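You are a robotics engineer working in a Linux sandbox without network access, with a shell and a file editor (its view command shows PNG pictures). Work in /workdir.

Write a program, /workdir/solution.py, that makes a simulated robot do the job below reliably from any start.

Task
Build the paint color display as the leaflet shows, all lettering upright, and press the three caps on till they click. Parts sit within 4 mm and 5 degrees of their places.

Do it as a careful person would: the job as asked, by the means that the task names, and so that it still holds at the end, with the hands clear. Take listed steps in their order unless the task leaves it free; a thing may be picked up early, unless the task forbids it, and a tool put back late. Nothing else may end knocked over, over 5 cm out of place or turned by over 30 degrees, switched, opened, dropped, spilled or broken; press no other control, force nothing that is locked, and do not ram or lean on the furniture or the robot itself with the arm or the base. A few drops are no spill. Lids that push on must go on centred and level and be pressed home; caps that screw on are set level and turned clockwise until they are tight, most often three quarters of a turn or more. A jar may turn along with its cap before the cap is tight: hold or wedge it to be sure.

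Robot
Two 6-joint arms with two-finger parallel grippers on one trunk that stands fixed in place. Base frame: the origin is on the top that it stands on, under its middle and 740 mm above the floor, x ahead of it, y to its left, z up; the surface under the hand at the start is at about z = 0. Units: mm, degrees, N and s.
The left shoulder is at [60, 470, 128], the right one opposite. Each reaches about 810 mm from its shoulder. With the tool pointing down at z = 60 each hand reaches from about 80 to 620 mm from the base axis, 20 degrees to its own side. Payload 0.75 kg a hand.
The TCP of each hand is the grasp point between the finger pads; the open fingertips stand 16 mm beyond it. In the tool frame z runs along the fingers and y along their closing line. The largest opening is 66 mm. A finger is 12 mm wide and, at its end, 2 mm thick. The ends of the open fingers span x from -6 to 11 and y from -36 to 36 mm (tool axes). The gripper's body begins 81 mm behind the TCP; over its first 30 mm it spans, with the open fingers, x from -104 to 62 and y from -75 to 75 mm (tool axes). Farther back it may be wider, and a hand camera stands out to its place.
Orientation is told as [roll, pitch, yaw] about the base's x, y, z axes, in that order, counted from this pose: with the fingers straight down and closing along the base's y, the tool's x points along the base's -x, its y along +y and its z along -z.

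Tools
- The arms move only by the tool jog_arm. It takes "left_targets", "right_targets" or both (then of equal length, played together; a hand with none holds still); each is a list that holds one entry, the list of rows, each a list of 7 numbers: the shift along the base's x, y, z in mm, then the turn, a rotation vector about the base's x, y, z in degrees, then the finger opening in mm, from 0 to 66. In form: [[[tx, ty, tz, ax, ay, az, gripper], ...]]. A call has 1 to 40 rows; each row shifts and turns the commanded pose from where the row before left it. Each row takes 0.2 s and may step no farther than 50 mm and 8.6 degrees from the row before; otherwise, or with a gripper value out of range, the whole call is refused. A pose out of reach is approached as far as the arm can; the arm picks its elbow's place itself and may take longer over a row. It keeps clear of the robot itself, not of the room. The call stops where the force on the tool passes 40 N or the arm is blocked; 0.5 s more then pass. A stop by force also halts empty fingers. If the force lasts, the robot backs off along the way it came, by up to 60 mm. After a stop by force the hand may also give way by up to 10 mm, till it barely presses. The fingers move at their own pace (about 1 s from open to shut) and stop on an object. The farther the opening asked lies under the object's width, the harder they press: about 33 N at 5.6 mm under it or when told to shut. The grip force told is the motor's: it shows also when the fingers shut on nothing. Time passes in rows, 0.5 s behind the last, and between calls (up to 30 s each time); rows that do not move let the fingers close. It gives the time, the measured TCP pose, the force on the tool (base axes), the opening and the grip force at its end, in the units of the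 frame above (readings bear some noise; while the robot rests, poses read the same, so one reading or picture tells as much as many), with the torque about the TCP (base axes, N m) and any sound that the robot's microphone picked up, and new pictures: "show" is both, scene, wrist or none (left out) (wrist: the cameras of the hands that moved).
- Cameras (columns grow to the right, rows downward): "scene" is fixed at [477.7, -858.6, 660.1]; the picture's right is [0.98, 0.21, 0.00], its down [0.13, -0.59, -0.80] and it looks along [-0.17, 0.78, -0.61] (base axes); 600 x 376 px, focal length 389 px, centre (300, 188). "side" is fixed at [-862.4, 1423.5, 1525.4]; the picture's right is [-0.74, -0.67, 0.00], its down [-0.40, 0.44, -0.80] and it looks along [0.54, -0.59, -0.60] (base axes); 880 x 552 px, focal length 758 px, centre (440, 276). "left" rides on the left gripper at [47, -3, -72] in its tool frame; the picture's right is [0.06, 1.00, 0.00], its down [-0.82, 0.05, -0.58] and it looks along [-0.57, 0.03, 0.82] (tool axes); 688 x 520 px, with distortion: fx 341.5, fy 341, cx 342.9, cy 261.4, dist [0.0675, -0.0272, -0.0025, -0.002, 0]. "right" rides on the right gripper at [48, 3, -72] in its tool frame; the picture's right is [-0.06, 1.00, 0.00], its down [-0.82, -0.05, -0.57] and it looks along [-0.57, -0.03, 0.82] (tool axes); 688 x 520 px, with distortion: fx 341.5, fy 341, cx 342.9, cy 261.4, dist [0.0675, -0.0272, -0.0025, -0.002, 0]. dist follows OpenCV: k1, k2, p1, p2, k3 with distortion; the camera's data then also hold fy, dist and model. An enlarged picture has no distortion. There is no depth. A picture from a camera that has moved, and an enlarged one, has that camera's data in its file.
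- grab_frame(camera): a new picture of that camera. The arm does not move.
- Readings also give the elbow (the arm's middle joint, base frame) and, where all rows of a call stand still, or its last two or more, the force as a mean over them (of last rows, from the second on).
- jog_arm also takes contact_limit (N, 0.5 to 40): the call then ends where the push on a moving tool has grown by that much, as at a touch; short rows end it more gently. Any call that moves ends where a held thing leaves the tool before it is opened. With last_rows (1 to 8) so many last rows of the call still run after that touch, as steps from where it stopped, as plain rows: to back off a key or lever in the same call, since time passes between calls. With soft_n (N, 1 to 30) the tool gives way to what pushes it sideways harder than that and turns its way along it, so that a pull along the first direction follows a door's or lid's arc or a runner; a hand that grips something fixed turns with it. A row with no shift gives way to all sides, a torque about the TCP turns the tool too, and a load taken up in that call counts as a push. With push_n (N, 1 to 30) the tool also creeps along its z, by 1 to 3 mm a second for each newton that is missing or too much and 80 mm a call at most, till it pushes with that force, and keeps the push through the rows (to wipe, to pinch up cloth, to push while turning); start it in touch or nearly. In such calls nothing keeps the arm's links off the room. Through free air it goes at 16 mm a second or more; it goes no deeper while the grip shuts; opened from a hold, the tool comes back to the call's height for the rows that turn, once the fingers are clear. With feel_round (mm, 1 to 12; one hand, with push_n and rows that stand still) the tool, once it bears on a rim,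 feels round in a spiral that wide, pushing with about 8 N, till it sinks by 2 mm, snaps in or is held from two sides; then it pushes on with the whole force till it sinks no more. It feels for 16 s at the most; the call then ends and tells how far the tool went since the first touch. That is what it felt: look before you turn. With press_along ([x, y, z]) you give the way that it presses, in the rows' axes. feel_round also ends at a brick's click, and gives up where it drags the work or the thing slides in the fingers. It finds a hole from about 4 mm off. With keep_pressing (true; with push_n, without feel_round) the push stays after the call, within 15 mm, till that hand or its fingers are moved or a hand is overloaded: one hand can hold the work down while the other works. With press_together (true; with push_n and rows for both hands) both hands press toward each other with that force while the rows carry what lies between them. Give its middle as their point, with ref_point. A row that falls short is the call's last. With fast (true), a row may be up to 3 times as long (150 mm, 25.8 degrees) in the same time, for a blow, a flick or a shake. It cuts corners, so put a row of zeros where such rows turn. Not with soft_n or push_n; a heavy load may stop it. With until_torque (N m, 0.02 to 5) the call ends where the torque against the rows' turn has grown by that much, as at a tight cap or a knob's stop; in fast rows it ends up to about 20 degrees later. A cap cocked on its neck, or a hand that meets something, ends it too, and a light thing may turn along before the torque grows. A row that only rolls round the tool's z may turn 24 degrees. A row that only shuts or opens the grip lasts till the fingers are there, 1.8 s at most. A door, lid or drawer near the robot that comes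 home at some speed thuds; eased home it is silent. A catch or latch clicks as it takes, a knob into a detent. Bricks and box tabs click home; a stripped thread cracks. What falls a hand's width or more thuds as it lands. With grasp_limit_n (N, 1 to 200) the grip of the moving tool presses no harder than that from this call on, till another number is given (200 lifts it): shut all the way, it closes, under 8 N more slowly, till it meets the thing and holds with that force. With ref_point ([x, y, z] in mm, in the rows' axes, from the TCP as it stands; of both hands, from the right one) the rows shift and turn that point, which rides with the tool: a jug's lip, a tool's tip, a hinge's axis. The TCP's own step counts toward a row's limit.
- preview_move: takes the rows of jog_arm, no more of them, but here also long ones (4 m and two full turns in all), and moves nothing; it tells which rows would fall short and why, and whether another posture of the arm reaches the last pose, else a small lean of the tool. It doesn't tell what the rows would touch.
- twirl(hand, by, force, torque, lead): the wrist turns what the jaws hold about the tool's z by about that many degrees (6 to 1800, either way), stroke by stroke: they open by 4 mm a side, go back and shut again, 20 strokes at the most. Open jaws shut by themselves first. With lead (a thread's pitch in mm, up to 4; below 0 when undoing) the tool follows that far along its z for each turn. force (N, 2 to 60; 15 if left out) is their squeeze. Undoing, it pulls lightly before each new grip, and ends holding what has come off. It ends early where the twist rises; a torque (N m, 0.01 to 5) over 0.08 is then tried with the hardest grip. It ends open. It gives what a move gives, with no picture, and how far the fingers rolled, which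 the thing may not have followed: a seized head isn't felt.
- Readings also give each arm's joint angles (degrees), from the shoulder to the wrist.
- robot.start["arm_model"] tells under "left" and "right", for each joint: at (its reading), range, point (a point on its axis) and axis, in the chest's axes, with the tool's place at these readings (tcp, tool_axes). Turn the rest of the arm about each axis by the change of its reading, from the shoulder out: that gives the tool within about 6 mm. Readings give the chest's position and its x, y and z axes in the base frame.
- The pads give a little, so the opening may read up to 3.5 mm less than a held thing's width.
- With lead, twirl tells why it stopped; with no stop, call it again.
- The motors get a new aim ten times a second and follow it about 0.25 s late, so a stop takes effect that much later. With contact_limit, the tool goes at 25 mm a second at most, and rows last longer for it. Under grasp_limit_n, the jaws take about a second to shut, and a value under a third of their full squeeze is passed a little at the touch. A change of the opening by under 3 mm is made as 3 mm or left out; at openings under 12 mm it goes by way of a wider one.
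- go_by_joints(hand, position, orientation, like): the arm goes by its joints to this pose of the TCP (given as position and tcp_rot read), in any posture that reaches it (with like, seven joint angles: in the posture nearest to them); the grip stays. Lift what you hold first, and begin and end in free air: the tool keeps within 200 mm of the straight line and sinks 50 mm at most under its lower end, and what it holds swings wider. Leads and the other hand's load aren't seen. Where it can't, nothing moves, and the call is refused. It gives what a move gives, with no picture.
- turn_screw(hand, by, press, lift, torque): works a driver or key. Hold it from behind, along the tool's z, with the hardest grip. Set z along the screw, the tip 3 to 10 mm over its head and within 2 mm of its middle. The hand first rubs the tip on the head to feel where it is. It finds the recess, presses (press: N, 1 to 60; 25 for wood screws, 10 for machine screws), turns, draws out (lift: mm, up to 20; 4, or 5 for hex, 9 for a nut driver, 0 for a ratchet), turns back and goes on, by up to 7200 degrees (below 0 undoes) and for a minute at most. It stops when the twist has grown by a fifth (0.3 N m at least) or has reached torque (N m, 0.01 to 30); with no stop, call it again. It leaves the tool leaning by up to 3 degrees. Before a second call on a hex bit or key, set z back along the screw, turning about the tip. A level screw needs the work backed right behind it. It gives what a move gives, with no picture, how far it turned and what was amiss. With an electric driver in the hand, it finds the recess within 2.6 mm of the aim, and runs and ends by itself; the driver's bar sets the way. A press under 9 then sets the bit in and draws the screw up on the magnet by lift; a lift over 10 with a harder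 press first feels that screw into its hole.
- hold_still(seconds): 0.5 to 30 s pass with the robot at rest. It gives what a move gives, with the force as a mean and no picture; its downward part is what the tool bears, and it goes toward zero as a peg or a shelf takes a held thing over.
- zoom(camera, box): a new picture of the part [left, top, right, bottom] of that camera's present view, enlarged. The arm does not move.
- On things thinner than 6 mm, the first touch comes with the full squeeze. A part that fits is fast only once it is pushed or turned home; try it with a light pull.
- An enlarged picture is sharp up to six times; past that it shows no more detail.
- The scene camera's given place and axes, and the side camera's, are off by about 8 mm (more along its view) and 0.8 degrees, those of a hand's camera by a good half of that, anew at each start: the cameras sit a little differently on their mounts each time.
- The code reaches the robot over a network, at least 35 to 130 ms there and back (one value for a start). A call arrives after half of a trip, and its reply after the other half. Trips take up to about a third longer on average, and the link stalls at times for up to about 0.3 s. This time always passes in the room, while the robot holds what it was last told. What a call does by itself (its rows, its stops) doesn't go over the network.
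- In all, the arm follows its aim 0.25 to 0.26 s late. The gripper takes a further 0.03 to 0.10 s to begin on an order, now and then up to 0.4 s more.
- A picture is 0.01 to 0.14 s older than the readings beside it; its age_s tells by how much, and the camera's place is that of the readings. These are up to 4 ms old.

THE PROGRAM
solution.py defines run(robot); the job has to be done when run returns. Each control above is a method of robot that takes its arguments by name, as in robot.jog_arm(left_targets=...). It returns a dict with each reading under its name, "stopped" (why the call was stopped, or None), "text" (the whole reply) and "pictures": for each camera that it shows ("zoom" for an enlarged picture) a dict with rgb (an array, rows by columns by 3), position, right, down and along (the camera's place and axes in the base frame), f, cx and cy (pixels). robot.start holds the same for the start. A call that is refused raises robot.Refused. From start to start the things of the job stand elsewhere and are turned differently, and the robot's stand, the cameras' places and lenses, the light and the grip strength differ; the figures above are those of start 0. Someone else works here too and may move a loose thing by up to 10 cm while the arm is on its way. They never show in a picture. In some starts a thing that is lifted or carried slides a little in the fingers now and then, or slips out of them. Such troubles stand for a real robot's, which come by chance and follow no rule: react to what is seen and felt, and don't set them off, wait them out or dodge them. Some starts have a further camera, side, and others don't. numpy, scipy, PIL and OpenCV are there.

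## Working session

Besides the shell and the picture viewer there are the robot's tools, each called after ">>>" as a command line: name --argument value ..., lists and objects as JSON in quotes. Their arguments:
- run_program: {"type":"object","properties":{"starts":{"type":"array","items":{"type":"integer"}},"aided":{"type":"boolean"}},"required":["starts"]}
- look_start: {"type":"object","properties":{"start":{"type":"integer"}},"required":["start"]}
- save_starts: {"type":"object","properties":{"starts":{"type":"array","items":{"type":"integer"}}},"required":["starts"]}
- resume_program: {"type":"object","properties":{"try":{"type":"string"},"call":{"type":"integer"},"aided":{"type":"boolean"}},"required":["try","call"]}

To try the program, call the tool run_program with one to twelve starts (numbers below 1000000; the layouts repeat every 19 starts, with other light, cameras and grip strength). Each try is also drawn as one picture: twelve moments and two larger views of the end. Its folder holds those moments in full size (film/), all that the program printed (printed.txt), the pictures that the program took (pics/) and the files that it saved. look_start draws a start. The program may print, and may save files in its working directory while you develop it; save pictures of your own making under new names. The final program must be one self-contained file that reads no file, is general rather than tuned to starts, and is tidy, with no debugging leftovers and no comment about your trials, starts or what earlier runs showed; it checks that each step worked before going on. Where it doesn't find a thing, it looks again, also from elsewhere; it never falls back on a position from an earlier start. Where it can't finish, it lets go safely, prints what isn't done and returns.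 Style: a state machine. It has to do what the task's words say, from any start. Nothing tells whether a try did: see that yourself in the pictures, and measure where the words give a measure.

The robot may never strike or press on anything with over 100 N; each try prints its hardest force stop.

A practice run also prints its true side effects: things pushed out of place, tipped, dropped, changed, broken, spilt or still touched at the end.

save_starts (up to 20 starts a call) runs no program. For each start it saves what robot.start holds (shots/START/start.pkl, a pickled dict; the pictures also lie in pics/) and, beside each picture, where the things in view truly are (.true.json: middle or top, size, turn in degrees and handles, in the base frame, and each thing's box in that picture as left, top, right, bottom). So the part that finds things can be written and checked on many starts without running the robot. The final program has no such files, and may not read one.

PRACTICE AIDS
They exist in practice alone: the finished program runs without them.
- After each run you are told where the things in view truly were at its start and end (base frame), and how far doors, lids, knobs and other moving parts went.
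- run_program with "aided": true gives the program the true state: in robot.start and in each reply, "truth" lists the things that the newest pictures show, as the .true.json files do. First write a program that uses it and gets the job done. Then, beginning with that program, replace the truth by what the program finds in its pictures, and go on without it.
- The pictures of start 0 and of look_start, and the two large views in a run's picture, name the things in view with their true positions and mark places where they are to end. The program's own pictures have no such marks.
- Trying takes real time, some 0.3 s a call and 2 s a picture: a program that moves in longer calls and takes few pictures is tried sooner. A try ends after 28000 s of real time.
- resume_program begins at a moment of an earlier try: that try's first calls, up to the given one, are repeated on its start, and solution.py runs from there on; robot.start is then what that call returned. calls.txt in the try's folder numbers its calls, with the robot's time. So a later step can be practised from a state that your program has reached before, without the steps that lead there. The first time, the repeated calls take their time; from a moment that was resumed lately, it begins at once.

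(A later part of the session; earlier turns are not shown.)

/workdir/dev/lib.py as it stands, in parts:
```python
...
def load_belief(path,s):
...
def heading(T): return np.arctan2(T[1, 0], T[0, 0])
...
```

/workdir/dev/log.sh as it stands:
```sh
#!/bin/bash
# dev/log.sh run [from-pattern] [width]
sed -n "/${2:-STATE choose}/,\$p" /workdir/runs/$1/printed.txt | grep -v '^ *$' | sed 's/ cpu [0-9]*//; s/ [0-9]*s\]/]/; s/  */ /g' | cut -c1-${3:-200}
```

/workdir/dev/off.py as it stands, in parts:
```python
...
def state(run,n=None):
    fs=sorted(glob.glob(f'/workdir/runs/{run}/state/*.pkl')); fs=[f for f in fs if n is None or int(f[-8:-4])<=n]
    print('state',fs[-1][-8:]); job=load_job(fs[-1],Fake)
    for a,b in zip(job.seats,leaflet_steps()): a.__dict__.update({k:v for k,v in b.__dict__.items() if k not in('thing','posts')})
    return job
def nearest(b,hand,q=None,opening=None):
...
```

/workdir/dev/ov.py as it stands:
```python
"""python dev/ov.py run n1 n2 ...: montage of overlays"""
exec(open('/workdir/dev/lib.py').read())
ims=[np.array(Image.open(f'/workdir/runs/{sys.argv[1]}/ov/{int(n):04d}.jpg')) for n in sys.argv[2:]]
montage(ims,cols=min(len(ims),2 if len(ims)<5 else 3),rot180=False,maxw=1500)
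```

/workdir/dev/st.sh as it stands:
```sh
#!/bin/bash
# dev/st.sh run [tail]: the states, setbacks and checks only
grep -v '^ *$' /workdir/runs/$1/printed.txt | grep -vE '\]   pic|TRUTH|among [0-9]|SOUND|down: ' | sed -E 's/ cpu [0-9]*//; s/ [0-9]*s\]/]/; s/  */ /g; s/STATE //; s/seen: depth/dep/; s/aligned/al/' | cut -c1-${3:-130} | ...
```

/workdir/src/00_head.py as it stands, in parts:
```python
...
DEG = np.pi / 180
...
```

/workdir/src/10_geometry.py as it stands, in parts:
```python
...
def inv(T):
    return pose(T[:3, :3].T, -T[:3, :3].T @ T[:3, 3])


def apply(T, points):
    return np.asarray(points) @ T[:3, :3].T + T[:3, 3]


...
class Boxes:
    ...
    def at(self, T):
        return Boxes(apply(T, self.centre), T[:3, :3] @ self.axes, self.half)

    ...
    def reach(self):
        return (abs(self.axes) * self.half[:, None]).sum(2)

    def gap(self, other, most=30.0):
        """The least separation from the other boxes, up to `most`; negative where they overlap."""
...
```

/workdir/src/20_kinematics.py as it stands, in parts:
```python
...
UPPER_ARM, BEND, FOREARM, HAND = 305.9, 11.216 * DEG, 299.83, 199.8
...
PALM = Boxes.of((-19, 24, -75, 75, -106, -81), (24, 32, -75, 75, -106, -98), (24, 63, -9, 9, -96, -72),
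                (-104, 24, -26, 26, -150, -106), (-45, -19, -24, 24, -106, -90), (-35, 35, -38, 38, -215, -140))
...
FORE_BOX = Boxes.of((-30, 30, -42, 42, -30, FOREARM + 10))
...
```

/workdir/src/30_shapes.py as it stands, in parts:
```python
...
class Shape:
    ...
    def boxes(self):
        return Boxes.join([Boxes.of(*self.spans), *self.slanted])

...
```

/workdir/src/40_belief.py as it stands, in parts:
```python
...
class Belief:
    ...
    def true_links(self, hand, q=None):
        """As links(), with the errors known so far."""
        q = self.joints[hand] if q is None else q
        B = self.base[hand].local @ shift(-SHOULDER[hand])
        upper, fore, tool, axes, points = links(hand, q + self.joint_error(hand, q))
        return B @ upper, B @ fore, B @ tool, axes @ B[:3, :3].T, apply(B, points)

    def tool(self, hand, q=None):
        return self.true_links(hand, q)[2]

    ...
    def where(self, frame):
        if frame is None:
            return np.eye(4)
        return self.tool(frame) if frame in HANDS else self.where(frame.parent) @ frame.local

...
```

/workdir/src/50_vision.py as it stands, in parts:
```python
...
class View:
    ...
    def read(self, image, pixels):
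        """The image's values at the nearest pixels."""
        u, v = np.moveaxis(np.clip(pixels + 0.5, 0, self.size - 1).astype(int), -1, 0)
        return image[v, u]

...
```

```bash
cd /workdir; grep -v '^ *$' runs/030_start51/printed.txt | sed 's/, / /g'
```

```text
a0-q0 [-0.02 -1.27 -0.18  0.20 -0.06  0.11]
j4 w0.8 0.00 q [    . -0.04  0.09  0.17 -0.08 -0.00] [329.4 -61.0 258.6]
j4 w0.8 0.10 q [-0.01 -0.04  0.09  0.18  0.03 -0.01] [329.2 -61.3 258.5]
j4 w0.8 0.20 q [-0.02 -0.06  0.04  0.11  0.31 -0.01] [329.0 -62.2 258.7]
j4 w0.8 0.30 q [-0.01 -0.06  0.01  0.17  0.36     .] [328.7 -62.1 258.9]
j4 w0.8 0.40 q [-0.02 -0.05  0.07  0.16  0.30 -0.01] [328.8 -62.1 258.5]
j4 w0.8 0.50 q [-0.02 -0.08  0.31  0.17  0.25  0.02] [328.5 -62.5 257.4]
j4 w0.8 0.60 q [-0.03 -0.13  0.43  0.20  0.45  0.01] [327.8 -63.3 257.0]
j4 w0.8 0.70 q [-0.07 -0.13  0.52  0.26  0.46 -0.02] [327.8 -63.6 256.5]
j4 w0.8 0.80 q [-0.07 -0.14  0.50  0.18  0.56 -0.01] [327.8 -64.0 256.6]
j4 w0.8 0.90 q [    . -0.11  0.43  0.05  0.71  0.07] [327.6 -64.1 256.6]
j4 w0.8 1.00 q [ 0.01 -0.13  0.44  0.17  0.66  0.08] [327.2 -63.8 256.8]
j4 w0.8 0.90 q [-0.03 -0.14  0.73  0.27  0.51 -0.01] [327.1 -63.9 255.4]
j4 w0.8 0.75 q [-0.03 -0.15  0.72  0.16  0.37 -0.01] [327.7 -63.8 255.5]
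j4 w0.8 0.60 q [-0.03 -0.15  0.80  0.17  0.43  0.03] [327.4 -64.1 255.0]
j4 w0.8 0.45 q [-0.04 -0.18  0.78  0.08  0.40 -0.01] [327.8 -64.2 255.4]
j4 w0.8 0.30 q [-0.08 -0.19  0.78  0.16     . -0.04] [328.7 -63.2 255.8]
j4 w0.8 0.15 q [-0.03 -0.19  0.70  0.21 -0.11 -0.01] [328.5 -62.4 256.3]
j4 w0.8 -0.00 q [-0.05 -0.21  0.69  0.08 -0.20 -0.01] [329.2 -62.5 256.5]
j3 w0.8 0.00 q [-0.08 -0.24  0.67  0.23 -0.37 -0.03] [329.3 -61.9 257.1]
j3 w0.8 0.10 q [-0.09 -0.26  0.20  0.19  0.22 -0.09] [328.9 -62.8 259.6]
j3 w0.8 0.20 q [-0.11 -0.21  0.30  0.37 -0.20 -0.02] [329.4 -61.5 259.0]
j3 w0.8 0.30 q [-0.12 -0.24  0.39  0.46 -0.26 -0.02] [329.1 -61.4 258.8]
j3 w0.8 0.40 q [-0.12 -0.26  0.45  0.62 -0.09 -0.08] [328.2 -61.7 258.6]
j3 w0.8 0.50 q [-0.10 -0.24  0.38  0.65  0.02 -0.02] [327.9 -61.7 258.8]
j3 w0.8 0.60 q [-0.10 -0.25  0.47  0.80 -0.11 -0.02] [327.6 -61.2 258.5]
j3 w0.8 0.70 q [-0.13 -0.26  0.57  0.96 -0.27 -0.04] [327.5 -60.8 258.2]
j3 w0.8 0.80 q [-0.08 -0.28  0.56  0.88  0.04 -0.01] [326.7 -61.6 258.2]
j3 w0.8 0.90 q [-0.10 -0.28  0.51  0.98 -0.04 -0.02] [326.8 -61.2 258.6]
j3 w0.8 1.00 q [-0.08 -0.28  0.40  0.98  0.07 -0.01] [326.6 -61.2 259.2]
j3 w0.8 0.90 q [-0.09 -0.28  0.35  1.07  0.02 -0.01] [326.6 -60.8 259.5]
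j3 w0.8 0.75 q [-0.06 -0.26  0.37  0.89 -0.10  0.01] [327.1 -60.7 259.2]
j3 w0.8 0.60 q [-0.05 -0.28  0.42  0.77 -0.10  0.01] [327.3 -61.0 259.0]
j3 w0.8 0.45 q [-0.06 -0.30  0.41  0.65 -0.08  0.01] [327.7 -61.4 259.2]
j3 w0.8 0.30 q [-0.06 -0.29  0.42  0.60 -0.08  0.01] [327.8 -61.5 259.0]
j3 w0.8 0.15 q [-0.07 -0.29  0.42  0.45  0.02     .] [328.1 -62.1 258.8]
j3 w0.8 -0.00 q [-0.05 -0.31  0.42  0.28  0.10  0.01] [328.2 -62.6 258.8]
j4 w0.4 0.00 q [-0.08 -0.32  0.39  0.10 -0.06  0.01] [329.3 -62.6 259.2]
j4 w0.4 0.10 q [-0.07 -0.34  0.40  0.18 -0.08  0.01] [329.0 -62.4 259.3]
j4 w0.4 0.20 q [-0.08 -0.30  0.40  0.26 -0.09     .] [328.9 -62.2 259.0]
j4 w0.4 0.30 q [    . -0.32  0.52  0.16  0.07  0.03] [328.1 -62.7 258.4]
j4 w0.4 0.40 q [    . -0.33  0.57  0.08  0.12  0.03] [328.2 -63.1 258.1]
j4 w0.4 0.50 q [    . -0.33  0.72  0.17  0.11  0.02] [327.7 -63.2 257.2]
j4 w0.4 0.60 q [-0.03 -0.36  0.71  0.06  0.43  0.01] [327.5 -64.5 257.2]
j4 w0.4 0.70 q [-0.02 -0.36  0.68  0.08  0.60  0.02] [327.1 -64.8 257.3]
j4 w0.4 0.80 q [ 0.01 -0.34  0.61  0.06  0.73  0.03] [326.8 -64.9 257.5]
j4 w0.4 0.90 q [-0.06 -0.35  0.58  0.19  0.90     .] [326.6 -65.4 257.7]
j4 w0.4 1.00 q [-0.07 -0.35  0.69  0.21  0.53 -0.01] [327.2 -64.6 257.3]
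j4 w0.4 0.90 q [-0.06 -0.39  0.78  0.19  0.73 -0.01] [326.6 -65.4 257.0]
j4 w0.4 0.75 q [-0.06 -0.36  0.72  0.25  0.34 -0.01] [327.4 -64.0 257.4]
j4 w0.4 0.60 q [-0.07 -0.38  0.58  0.30  0.70     .] [326.8 -64.7 258.1]
j4 w0.4 0.45 q [-0.05 -0.40  0.63  0.27  0.32  0.00] [327.4 -63.8 258.3]
j4 w0.4 0.30 q [-0.09 -0.35  0.49  0.17  0.29 -0.01] [328.3 -63.7 258.6]
j4 w0.4 0.15 q [-0.11 -0.38  0.42  0.27  0.12 -0.01] [328.6 -63.1 259.4]
j4 w0.4 -0.00 q [-0.10 -0.39  0.46  0.33 -0.30 -0.00] [329.1 -61.8 259.7]
run 1.5 0.00 q [-0.10 -0.38  0.48  0.24 -0.61 -0.21] [330.0 -61.2 259.6]
run 1.5 0.05 q [-0.10 -0.42  0.55  0.24 -0.46 -0.11] [329.5 -61.9 259.4]
run 1.5 0.10 q [-0.12 -0.42  0.61  0.24 -0.18 -0.22] [329.0 -62.8 258.9]
run 1.5 0.15 q [-0.10 -0.38  0.60  0.14 -0.70  0.03] [330.3 -61.4 258.9]
run 1.5 0.20 q [-0.10 -0.38  0.74  0.17 -0.72 -0.18] [330.1 -61.5 258.1]
run 1.5 0.25 q [-0.08 -0.44  0.79  0.18 -0.39 -0.07] [329.0 -62.5 258.1]
run 3 0.00 q [-0.15 -0.41  0.78  0.14 -0.37 -0.10] [329.7 -62.9 257.9]
run 3 0.05 q [-0.13 -0.42  0.70  0.25 -0.32 -0.04] [329.2 -62.6 258.5]
run 3 0.10 q [-0.08 -0.44  0.70  0.21 -0.46 -0.01] [329.2 -62.1 258.7]
run 3 0.15 q [-0.09 -0.40  0.59  0.24 -0.47 -0.01] [329.5 -61.8 259.1]
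run 3 0.20 q [-0.10 -0.42  0.60  0.17  0.14 -0.11] [328.4 -63.7 258.7]
run 3 0.25 q [-0.10 -0.44  0.57  0.33  0.02 -0.11] [328.2 -63.0 259.2]
[74 113s] END 50s wall
```

```bash
cd /workdir; dev/st.sh 027_start51 400 | grep -n -B6 -A7 "arm stopped" | cut -c1-150 | head -50; dev/st.sh 027_start45 400 | grep -B5 -A4 "arm stopped" | cut -c1-150;  dev/log.sh 027_start54 "set_down 6" 250 | head -12
```

```text
93-[694] dep 7.3 [ 1.06 -0.92 3.73 0.51 1.13 -0.05]
94-[700] check 14 cap
95-[700] pick 15 sign sign 3.5 Rx-20p15 table Lx-55p60
96-[711] set_down 15 sign sign 3.3 Rx-21p15 table Rx-55p60
97-[718] pick 15 sign sign 2.1 Rx-55p60 seat 
98-[726] STOPPED stopped in row 1 (right hand): the arm was blocked (forearm on something outside); the commanded pose is now the mea
99:the right arm stopped: stopped in row 1 (right hand): the arm was blocked (forearm on something outside); the commanded pose is no
100-[726] recover 15 sign
101-[726] pick 15 sign sign 3.1 Rx-55p60 seat 
102-[735] STOPPED stopped in row 3 (right hand): the arm was blocked (forearm on something outside); the commanded pose is now the mea
103:the right arm stopped: stopped in row 3 (right hand): the arm was blocked (forearm on something outside); the commanded pose is no
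104-[735] recover 15 sign
105-[735] pick 15 sign sign 3.6 Rx-40p0 table Lx-55p60
106-[747] set_down 15 sign sign 3.3 Rx-40p0 table Rx55p60
107-[754] pick 15 sign sign 2.1 Rx55p60 seat 
108-[761] STOPPED stopped in row 21 (right hand): the arm was blocked (hand on something outside); the commanded pose is now the measu
109:the right arm stopped: stopped in row 21 (right hand): the arm was blocked (hand on something outside); the commanded pose is now 
110-[761] recover 15 sign
111-[761] pick 15 sign sign 2.9 Rx0p30 table Lx-55p60
112-[773] set_down 15 sign sign 2.8 Rx-0p30 table Lx-55p60
113-[784] pick 15 sign sign 1.6 Lx-55p60 seat 
114-[798] insert 15 sign sign 0.6 Lx-55p58 seat 
115-[827] al 2.01 h 4.8 sd [0.58 0.34 0.6 ]
116-[829] dep 1.9 [-0.69 0.41 10.11 -2.02 0.66 -0.75]
[698] insert 14 cap cap 0.2 Rx2p1 seat 
[725] al 2.29 h 10.2 sd [0.53 0.66 0.41]
[727] dep 8.5 [ 3.69 -1.2 2.5 -0.96 1.2 0.1 ]
[731] check 14 cap
[731] pick 15 sign sign 2.6 Rx-55p60 seat 
the right arm stopped: right hand out of reach, approached as far as the arm can
[738] recover 15 sign
[739] pick 15 sign sign 3.2 Rx20p30 table Rx55p60
[750] set_down 15 sign sign 3.0 Rx21p31 table Rx55p60
[760] pick 15 sign sign 1.8 Rx55p60 seat 
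[415] STATE set_down 6 blue blue 2.6 Lx-9p12 table Rx20p24
[418] SOUND heard thud
[418] STOPPED stopped in row 10 (left hand): the held thing left the tool; the commanded pose is now the measured one
the left arm stopped: stopped in row 10 (left hand): the held thing left the tool; the commanded pose is now the measured one
[418] STATE recover 6 blue
the blue has slipped out
[418] STATE search 6 blue
[426] pic423 left f342 left:0.90/0.3 plinth:0.73/0.2/0.1mm tray:0.73/1.7/1.2mm leaflet:0.53/0.0/0.0mm post:0.56/2.1/1.4mm sign:0.75/1.0/0.2mm !red:0.31/0.5/0.1mm !orange:0.40/1.3/1.0mm !yellow:0.40/0.9/0.4mm !red:0.31/0.5/0.1mm !orange:0.40/1.3/1.0mm
[427] pic426 right f342 right:0.79/0.3 plinth:0.62/0.8/0.9mm tray:0.68/1.3/0.6mm leaflet:0.80/0.4/0.3mm !post:0.38/0.2/0.1mm post:0.73/1.0/0.2mm orange:0.57/0.8/0.4mm yellow:0.71/1.0/0.4mm pink:0.61/0.4/0.1mm rail:0.90/1.1/0.3mm !post:0.40/0.1/0.0mm
[427] pic427 right f1033 blue:0.89/0.5/4.1mm
no way to move the blue
[427] STATE recover 6 blue
```

View /workdir/runs/027_start54/film.png

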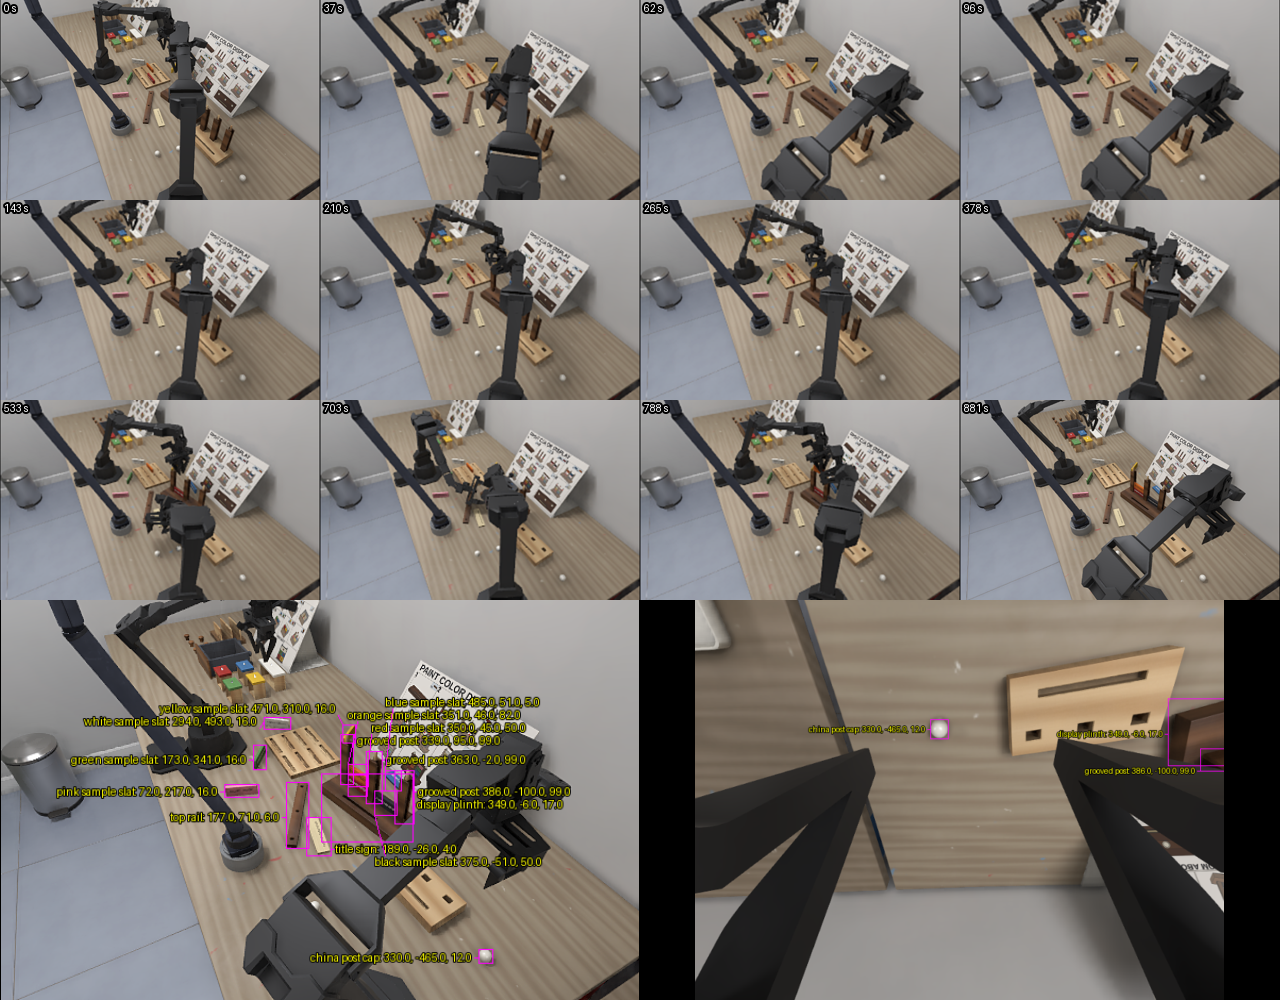

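```bash
cd /workdir; cat > /tmp/a.py <<'EOF'
exec(open('/workdir/dev/off.py').read())
S=np.array(list(itertools.product((-1,1),repeat=3)))
def ext(B): return (B.centre+B.reach()).max(0)
for n in (726,735,761):
    job=state('027_start51',n); b=job.belief; up,fo,to=b.true_links('right')[:3]
    print(b.joints['right']/DEG,'wrist',apply(fo,Z*FOREARM),'tool',to[:3,3],'fore max',ext(FORE_BOX.at(fo)),'palm max',ext(PALM.at(to)),nearest(b,'right'))
print('leaflet',b.where(b.things[3])[:3,3],heading(b.where(b.things[3]))/DEG,ext(b.things[3].shape.boxes.at(b.where(b.things[3]))))
job=state('027_start54',427); b=job.belief; th=[t for t in b.things if t.name=='blue'][0]; T=b.where(th)
print(T, th in job.worker.eyes.unread); L=b.things[3]; print('leaflet',b.where(L)[:3,3],heading(b.where(L))/DEG,'gap',th.shape.boxes.at(T).gap(L.shape.boxes.at(b.where(L))), apply(inv(b.where(L)),T[:3,3]))
job=state('027_start54',418); b=job.belief; print(nearest(b,'left'),b.tool('left')[:3,3])
for s in range(19):
    b=load_belief(f'/workdir/dev/bel/{s}.pkl',s); L=b.things[3]; T=b.where(L); print(s,T[:2,3].round(),round(heading(T)/DEG),ext(L.shape.boxes.at(T))[0].round(),end=' | ')
EOF
python /tmp/a.py; python dev/ov.py 027_start54 426 427;  ls runs/027_start51/film runs/027_start51/pics | head -30 | tr '\n' ' '
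```

```text
state 0726.pkl
[ -2.89  51.9   52.35  36.4  114.33 153.85] wrist [ 620.37 -517.35  193.06] tool [ 506.93 -397.7    80.2 ] fore max [ 640.34 -452.56  303.2 ] palm max [ 663.93 -389.46  239.61] [(30.0, 'fingers', 'black10'), (30.0, 'fingers', 'blue12'), (30.0, 'fingers', 'cap17')]
state 0735.pkl
[ -3.01  51.96  52.07  35.41 109.89 153.42] wrist [ 620.74 -518.52  194.05] tool [ 520.05 -398.07   70.46] fore max [ 640.68 -453.06  302.83] palm max [ 665.65 -388.8   238.88] [(30.0, 'fingers', 'black10'), (30.0, 'fingers', 'blue12'), (30.0, 'fingers', 'cap17')]
state 0761.pkl
[  -3.71   50.56   46.23   18.91  110.1  -140.46] wrist [ 623.53 -525.62  237.94] tool [ 533.16 -451.2    76.04] fore max [ 640.46 -455.85  306.38] palm max [ 676.47 -414.03  271.08] [(30.0, 'fingers', 'black10'), (30.0, 'fingers', 'blue12'), (30.0, 'fingers', 'cap17')]
leaflet [ 468.84 -177.2    44.15] -90.11199317130732 [637.5  158.86 266.92]
state 0427.pkl
[[ -0.     0.     1.   487.48]
 [  1.    -0.02   0.    50.37]
 [  0.02   1.    -0.     5.25]
 [  0.     0.     0.     1.  ]] True
leaflet [ 528.26 -114.62   43.64] -89.54267754783841 gap 1.251699315728254 [-165.28  -39.46  -38.52]
state 0418.pkl
[(30.0, 'fingers', 'black10'), (30.0, 'fingers', 'cap17'), (30.0, 'fingers', 'cap18')] [459.85  87.27 265.55]
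0 [530. -91.] -91 705.0 | 1 [ 548. -186.] -88 718.0 | 2 [ 575. -131.] -89 745.0 | 3 [ 574. -109.] -90 742.0 | 4 [ 558. -184.] -90 726.0 | 5 [ 565. -256.] -91 740.0 | 6 [ 546. -172.] -92 726.0 | 7 [ 476. -200.] -91 649.0 | 8 [568. -53.] -88 739.0 | 9 [ 467. -206.] -88 638.0 | 10 [ 498. -262.] -91 672.0 | 11 [ 547. -102.] -91 719.0 | 12 [ 561. -213.] -88 732.0 | 13 [ 475. -178.] -89 644.0 | 14 [550. -34.] -93 734.0 | 15 [569. -75.] -89 739.0 | 16 [ 526. -114.] -90 695.0 | 17 [511. -56.] -91 682.0 | 18 [571. -74.] -91 743.0 | runs/027_start51/film: 00_0s.png 01_48s.png 02_89s.png 03_159s.png 04_272s.png 05_430s.png 06_598s.png 07_829s.png 08_1031s.png 09_1270s.png 10_1491s.png 11_1825s.png  runs/027_start51/pics: 000_left.json 000_left.png 000_right.json 000_right.png 000_scene.json 000_scene.png 000_side.json 000_side.png 012_right.json 012_right.png 013_zoom.json 013_zoom.png 014_zoom.json 014_zoom.png 015_zoom.json 
```

View /tmp/m.png

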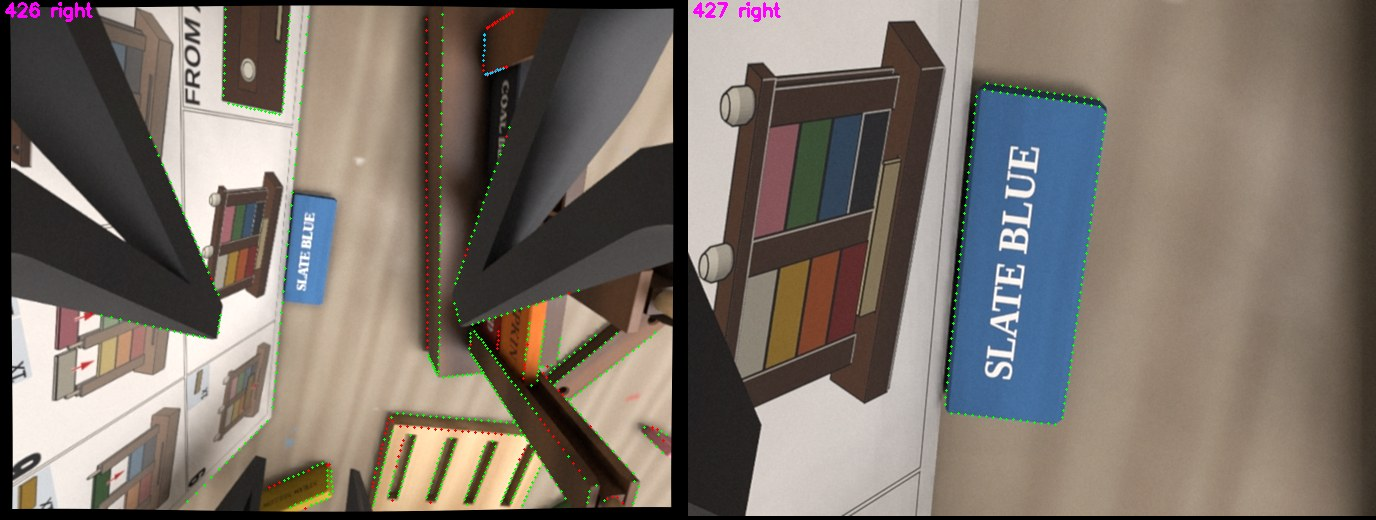

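```bash
cd /workdir; dev/log.sh 027_start43 "insert 15" 170 | grep -vE "f342" | sed -n '1,12p;38,62p'; dev/log.sh 027_start45 "pick 9" 200 | head -14; dev/log.sh 027_start51 "pick 9" 200 | head -12; python dev/ov.py 027_start43 $(ls runs/027_start43/ov | sed 's/.jpg//' | awk '$1+0>=885 && $1+0<=915' | tail -3) $(ls runs/027_start43/ov | sed 's/.jpg//' | awk '$1+0>=985 && $1+0<=1006' | tail -3)
```

```text
[882] STATE insert 15 sign sign 0.7 Lx56p63 seat 
[891] pic887 scene f2194 !plinth:0.34/0.6/0.0mm post:0.84/0.1/0.0mm post:0.80/0.1/0.0mm post:0.56/0.4/0.0mm rail:0.60/0.2/0.0mm sign:0.90/0.7/0.4mm
[894] pic891 right f722 plinth:0.61/1.3/2.1mm post:0.81/1.7/1.3mm post:0.80/1.1/0.5mm sign:0.72/0.3/1.5mm
[904] pic894 right f522 plinth:0.62/0.6/0.8mm post:0.57/0.2/0.1mm post:0.97/0.9/0.3mm post:0.86/0.4/0.1mm rail:0.54/0.9/0.2mm sign:0.84/2.7/1.2mm
[912] aligned 5.67 h -0.2 sd [0.73 0.37 0.61]
[914] pic904 right f583 plinth:0.69/0.7/0.2mm post:0.74/0.1/0.0mm post:0.94/0.0/0.0mm post:0.75/0.6/0.1mm sign:0.65/1.6/0.5mm
[914] seen: depth -0.1 [ 0.53 6.59 12.16 0.72 0.01 -1.1 ]
the sign did not enter
[914] pic914 right f580 plinth:0.68/0.5/0.1mm post:0.71/0.1/0.0mm post:0.94/0.2/0.0mm post:0.89/0.3/0.0mm sign:0.73/0.5/1.1mm
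[914] STATE recover 15 sign
[915] STATE insert 15 sign sign 0.7 Lx56p62 seat 
[921] pic918 scene f2161 !plinth:0.34/0.6/0.0mm !post:0.39/0.2/0.0mm post:0.82/0.1/0.0mm post:0.56/0.4/0.0mm rail:0.58/0.5/0.0mm sign:0.91/1.8/0.9mm
the sign did not enter
[1005] pic1005 right f592 !plinth:0.47/0.5/0.1mm post:0.89/0.3/0.1mm post:0.90/0.4/0.1mm sign:0.50/1.6/0.8mm
[1005] STATE recover 15 sign
[1006] STATE insert 15 sign sign 0.7 Lx55p60 seat 
[1015] pic1012 scene f2161 !plinth:0.46/0.8/0.0mm !post:0.45/0.1/0.0mm post:0.75/0.2/0.0mm post:0.69/0.2/0.0mm rail:0.52/0.5/0.0mm sign:0.83/0.9/0.5mm
[1018] pic1015 right f528 plinth:0.68/0.8/1.0mm post:0.62/0.3/0.1mm post:0.92/0.6/0.1mm post:0.48/0.2/0.1mm rail:0.57/0.6/0.1mm sign:0.54/1.1/1.0mm
[1024] pic1018 right f767 plinth:0.69/1.1/1.5mm post:0.82/0.3/0.1mm post:0.78/0.7/0.1mm sign:0.68/1.2/0.4mm
[1032] aligned 1.32 h 6.4 sd [0.68 0.37 0.6 ]
[1034] pic1024 right f827 plinth:0.58/0.6/0.1mm !post:0.31/0.1/0.0mm post:0.79/0.1/0.0mm sign:0.67/1.3/0.7mm
[1034] seen: depth 1.8 [ 0.64 1.82 10.16 0.58 -0.27 0.08]
the sign did not enter
[1034] pic1034 right f844 plinth:0.62/0.9/0.3mm !post:0.42/0.4/0.1mm post:0.79/0.3/0.0mm sign:0.62/0.6/0.6mm
[1034] STATE recover 15 sign
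[1035] STATE insert 15 sign sign 0.5 Lx56p59 seat 
[1041] pic1038 scene f2161 !plinth:0.47/0.8/0.0mm !post:0.46/0.1/0.0mm post:0.75/0.2/0.0mm post:0.71/0.2/0.0mm rail:0.52/0.5/0.0mm sign:0.92/1.2/1.5mm
[1044] pic1041 right f520 plinth:0.69/0.6/0.5mm post:0.50/0.5/0.1mm post:0.77/0.9/0.2mm post:0.59/0.3/0.1mm rail:0.56/0.3/0.1mm sign:0.54/1.2/1.3mm
[1052] pic1044 right f745 plinth:0.61/1.3/1.9mm post:0.83/0.3/0.1mm post:0.78/0.6/0.1mm sign:0.49/1.8/0.4mm
[1060] aligned 1.22 h 7.3 sd [0.8 0.41 0.69]
[1062] pic1052 right f806 plinth:0.60/0.9/0.2mm post:0.50/0.3/0.0mm post:0.81/0.1/0.0mm sign:0.58/1.3/0.6mm
[1062] seen: depth 1.6 [ 1.22 0.94 10.4 2.03 -0.79 0.77]
the sign did not enter
[1062] pic1062 right f836 plinth:0.64/0.4/0.1mm !post:0.33/0.4/0.1mm post:0.78/0.2/0.0mm sign:0.62/0.3/0.8mm
[1062] STATE recover 15 sign
[1063] STATE insert 15 sign sign 0.6 Lx56p58 seat 
[1069] pic1066 scene f2188 !plinth:0.44/0.7/0.0mm !post:0.46/0.2/0.0mm post:0.77/0.2/0.0mm post:0.70/0.3/0.0mm rail:0.54/0.4/0.0mm sign:0.92/0.6/0.8mm
[429] STATE pick 9 white white 0.2 Lx10p24 seat 
[434] pic433 left f342 left:0.97/0.1 tray:0.72/0.8/0.9mm !leaflet:0.44/0.2/0.3mm white:0.51/1.9/0.6mm leaflet:0.55/0.3/0.2mm white:0.75/1.2/13.3mm
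[439] pic434 left f767 white:0.52/0.9/1.1mm
[439] STATE insert 9 white white 0.0 Lx10p23 seat 
[445] pic442 scene f2120 !plinth:0.46/0.8/0.1mm post:0.72/0.6/0.1mm post:0.72/0.3/0.0mm !white:0.20/1.1/1.2mm
[446] pic445 right f848 plinth:1.00/0.5/1.1mm post:0.70/1.8/0.8mm post:0.78/1.6/0.4mm !white:0.16/1.9/3.2mm
[450] pic446 right f342 !right:0.60/0.3 plinth:0.59/0.8/0.1mm tray:0.88/0.9/0.2mm leaflet:0.79/0.4/0.1mm post:0.80/0.4/0.0mm post:0.73/0.4/0.0mm post:0.56/0.2/0.0mm red:0.58/0.8/0.2mm orange:0.73/0.6/
[454] pic450 right f536 post:0.72/0.8/0.9mm post:0.77/0.6/0.1mm white:0.71/1.9/10.1mm
the white has slid in the fingers
[454] pic454 right f456 plinth:0.74/0.2/0.1mm post:0.73/1.2/0.5mm post:0.79/0.4/0.1mm white:0.52/2.9/0.8mm
[454] STATE recover 9 white
[454] STATE insert 9 white white 0.1 Lx17p23 seat 
[463] pic459 scene f2140 !plinth:0.45/0.8/0.1mm post:0.70/0.4/0.1mm post:0.65/0.4/0.0mm white:0.66/0.6/0.4mm
[466] pic463 right f525 post:0.78/0.8/1.0mm post:0.75/1.0/0.3mm white:0.81/0.4/0.5mm
[413] STATE pick 9 white white 0.0 Lx0p12 seat 
[418] pic417 left f342 left:0.72/0.2 plinth:0.59/1.2/1.7mm holder:0.67/1.0/0.3mm post:0.58/0.7/0.1mm sign:0.73/1.1/0.4mm !white:0.42/0.9/0.9mm pink:0.63/1.8/0.5mm cap:0.85/0.6/0.3mm cap:0.67/0.2/0.0mm
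[418] pic418 left f715 !white:0.47/1.3/0.2mm
[418] STATE pick 9 white white 0.1 Lx0p12 seat 
[422] pic421 left f342 left:0.74/0.3 plinth:0.64/0.8/0.5mm holder:0.68/1.2/0.3mm post:0.66/0.6/0.1mm sign:0.70/0.5/0.1mm white:0.62/0.9/0.2mm pink:0.63/1.3/0.1mm cap:0.78/0.9/0.3mm cap:0.66/0.3/0.1mm 
[427] pic422 left f628 !white:0.43/0.6/0.1mm
[427] STATE insert 9 white white 0.0 Lx-0p12 seat 
[433] pic430 scene f2458 post:0.73/0.2/0.0mm post:0.75/0.3/0.0mm post:0.73/0.3/0.0mm white:0.63/2.3/13.1mm
[436] pic433 right f626 post:0.76/1.0/1.1mm post:0.72/1.2/0.2mm white:0.68/1.7/0.5mm
[437] pic436 right f527 plinth:0.69/0.5/0.8mm post:0.81/0.8/0.3mm post:0.57/1.8/0.6mm !white:0.46/1.5/0.2mm
the white has slid in the fingers
[437] pic437 right f342 right:0.92/0.2 plinth:0.73/0.7/0.2mm tray:0.91/0.5/0.1mm leaflet:0.82/0.2/0.1mm post:0.66/0.3/0.0mm post:0.55/0.4/0.1mm post:0.77/0.3/0.0mm red:0.85/0.7/0.5mm !black:0.39/1.3/0
```

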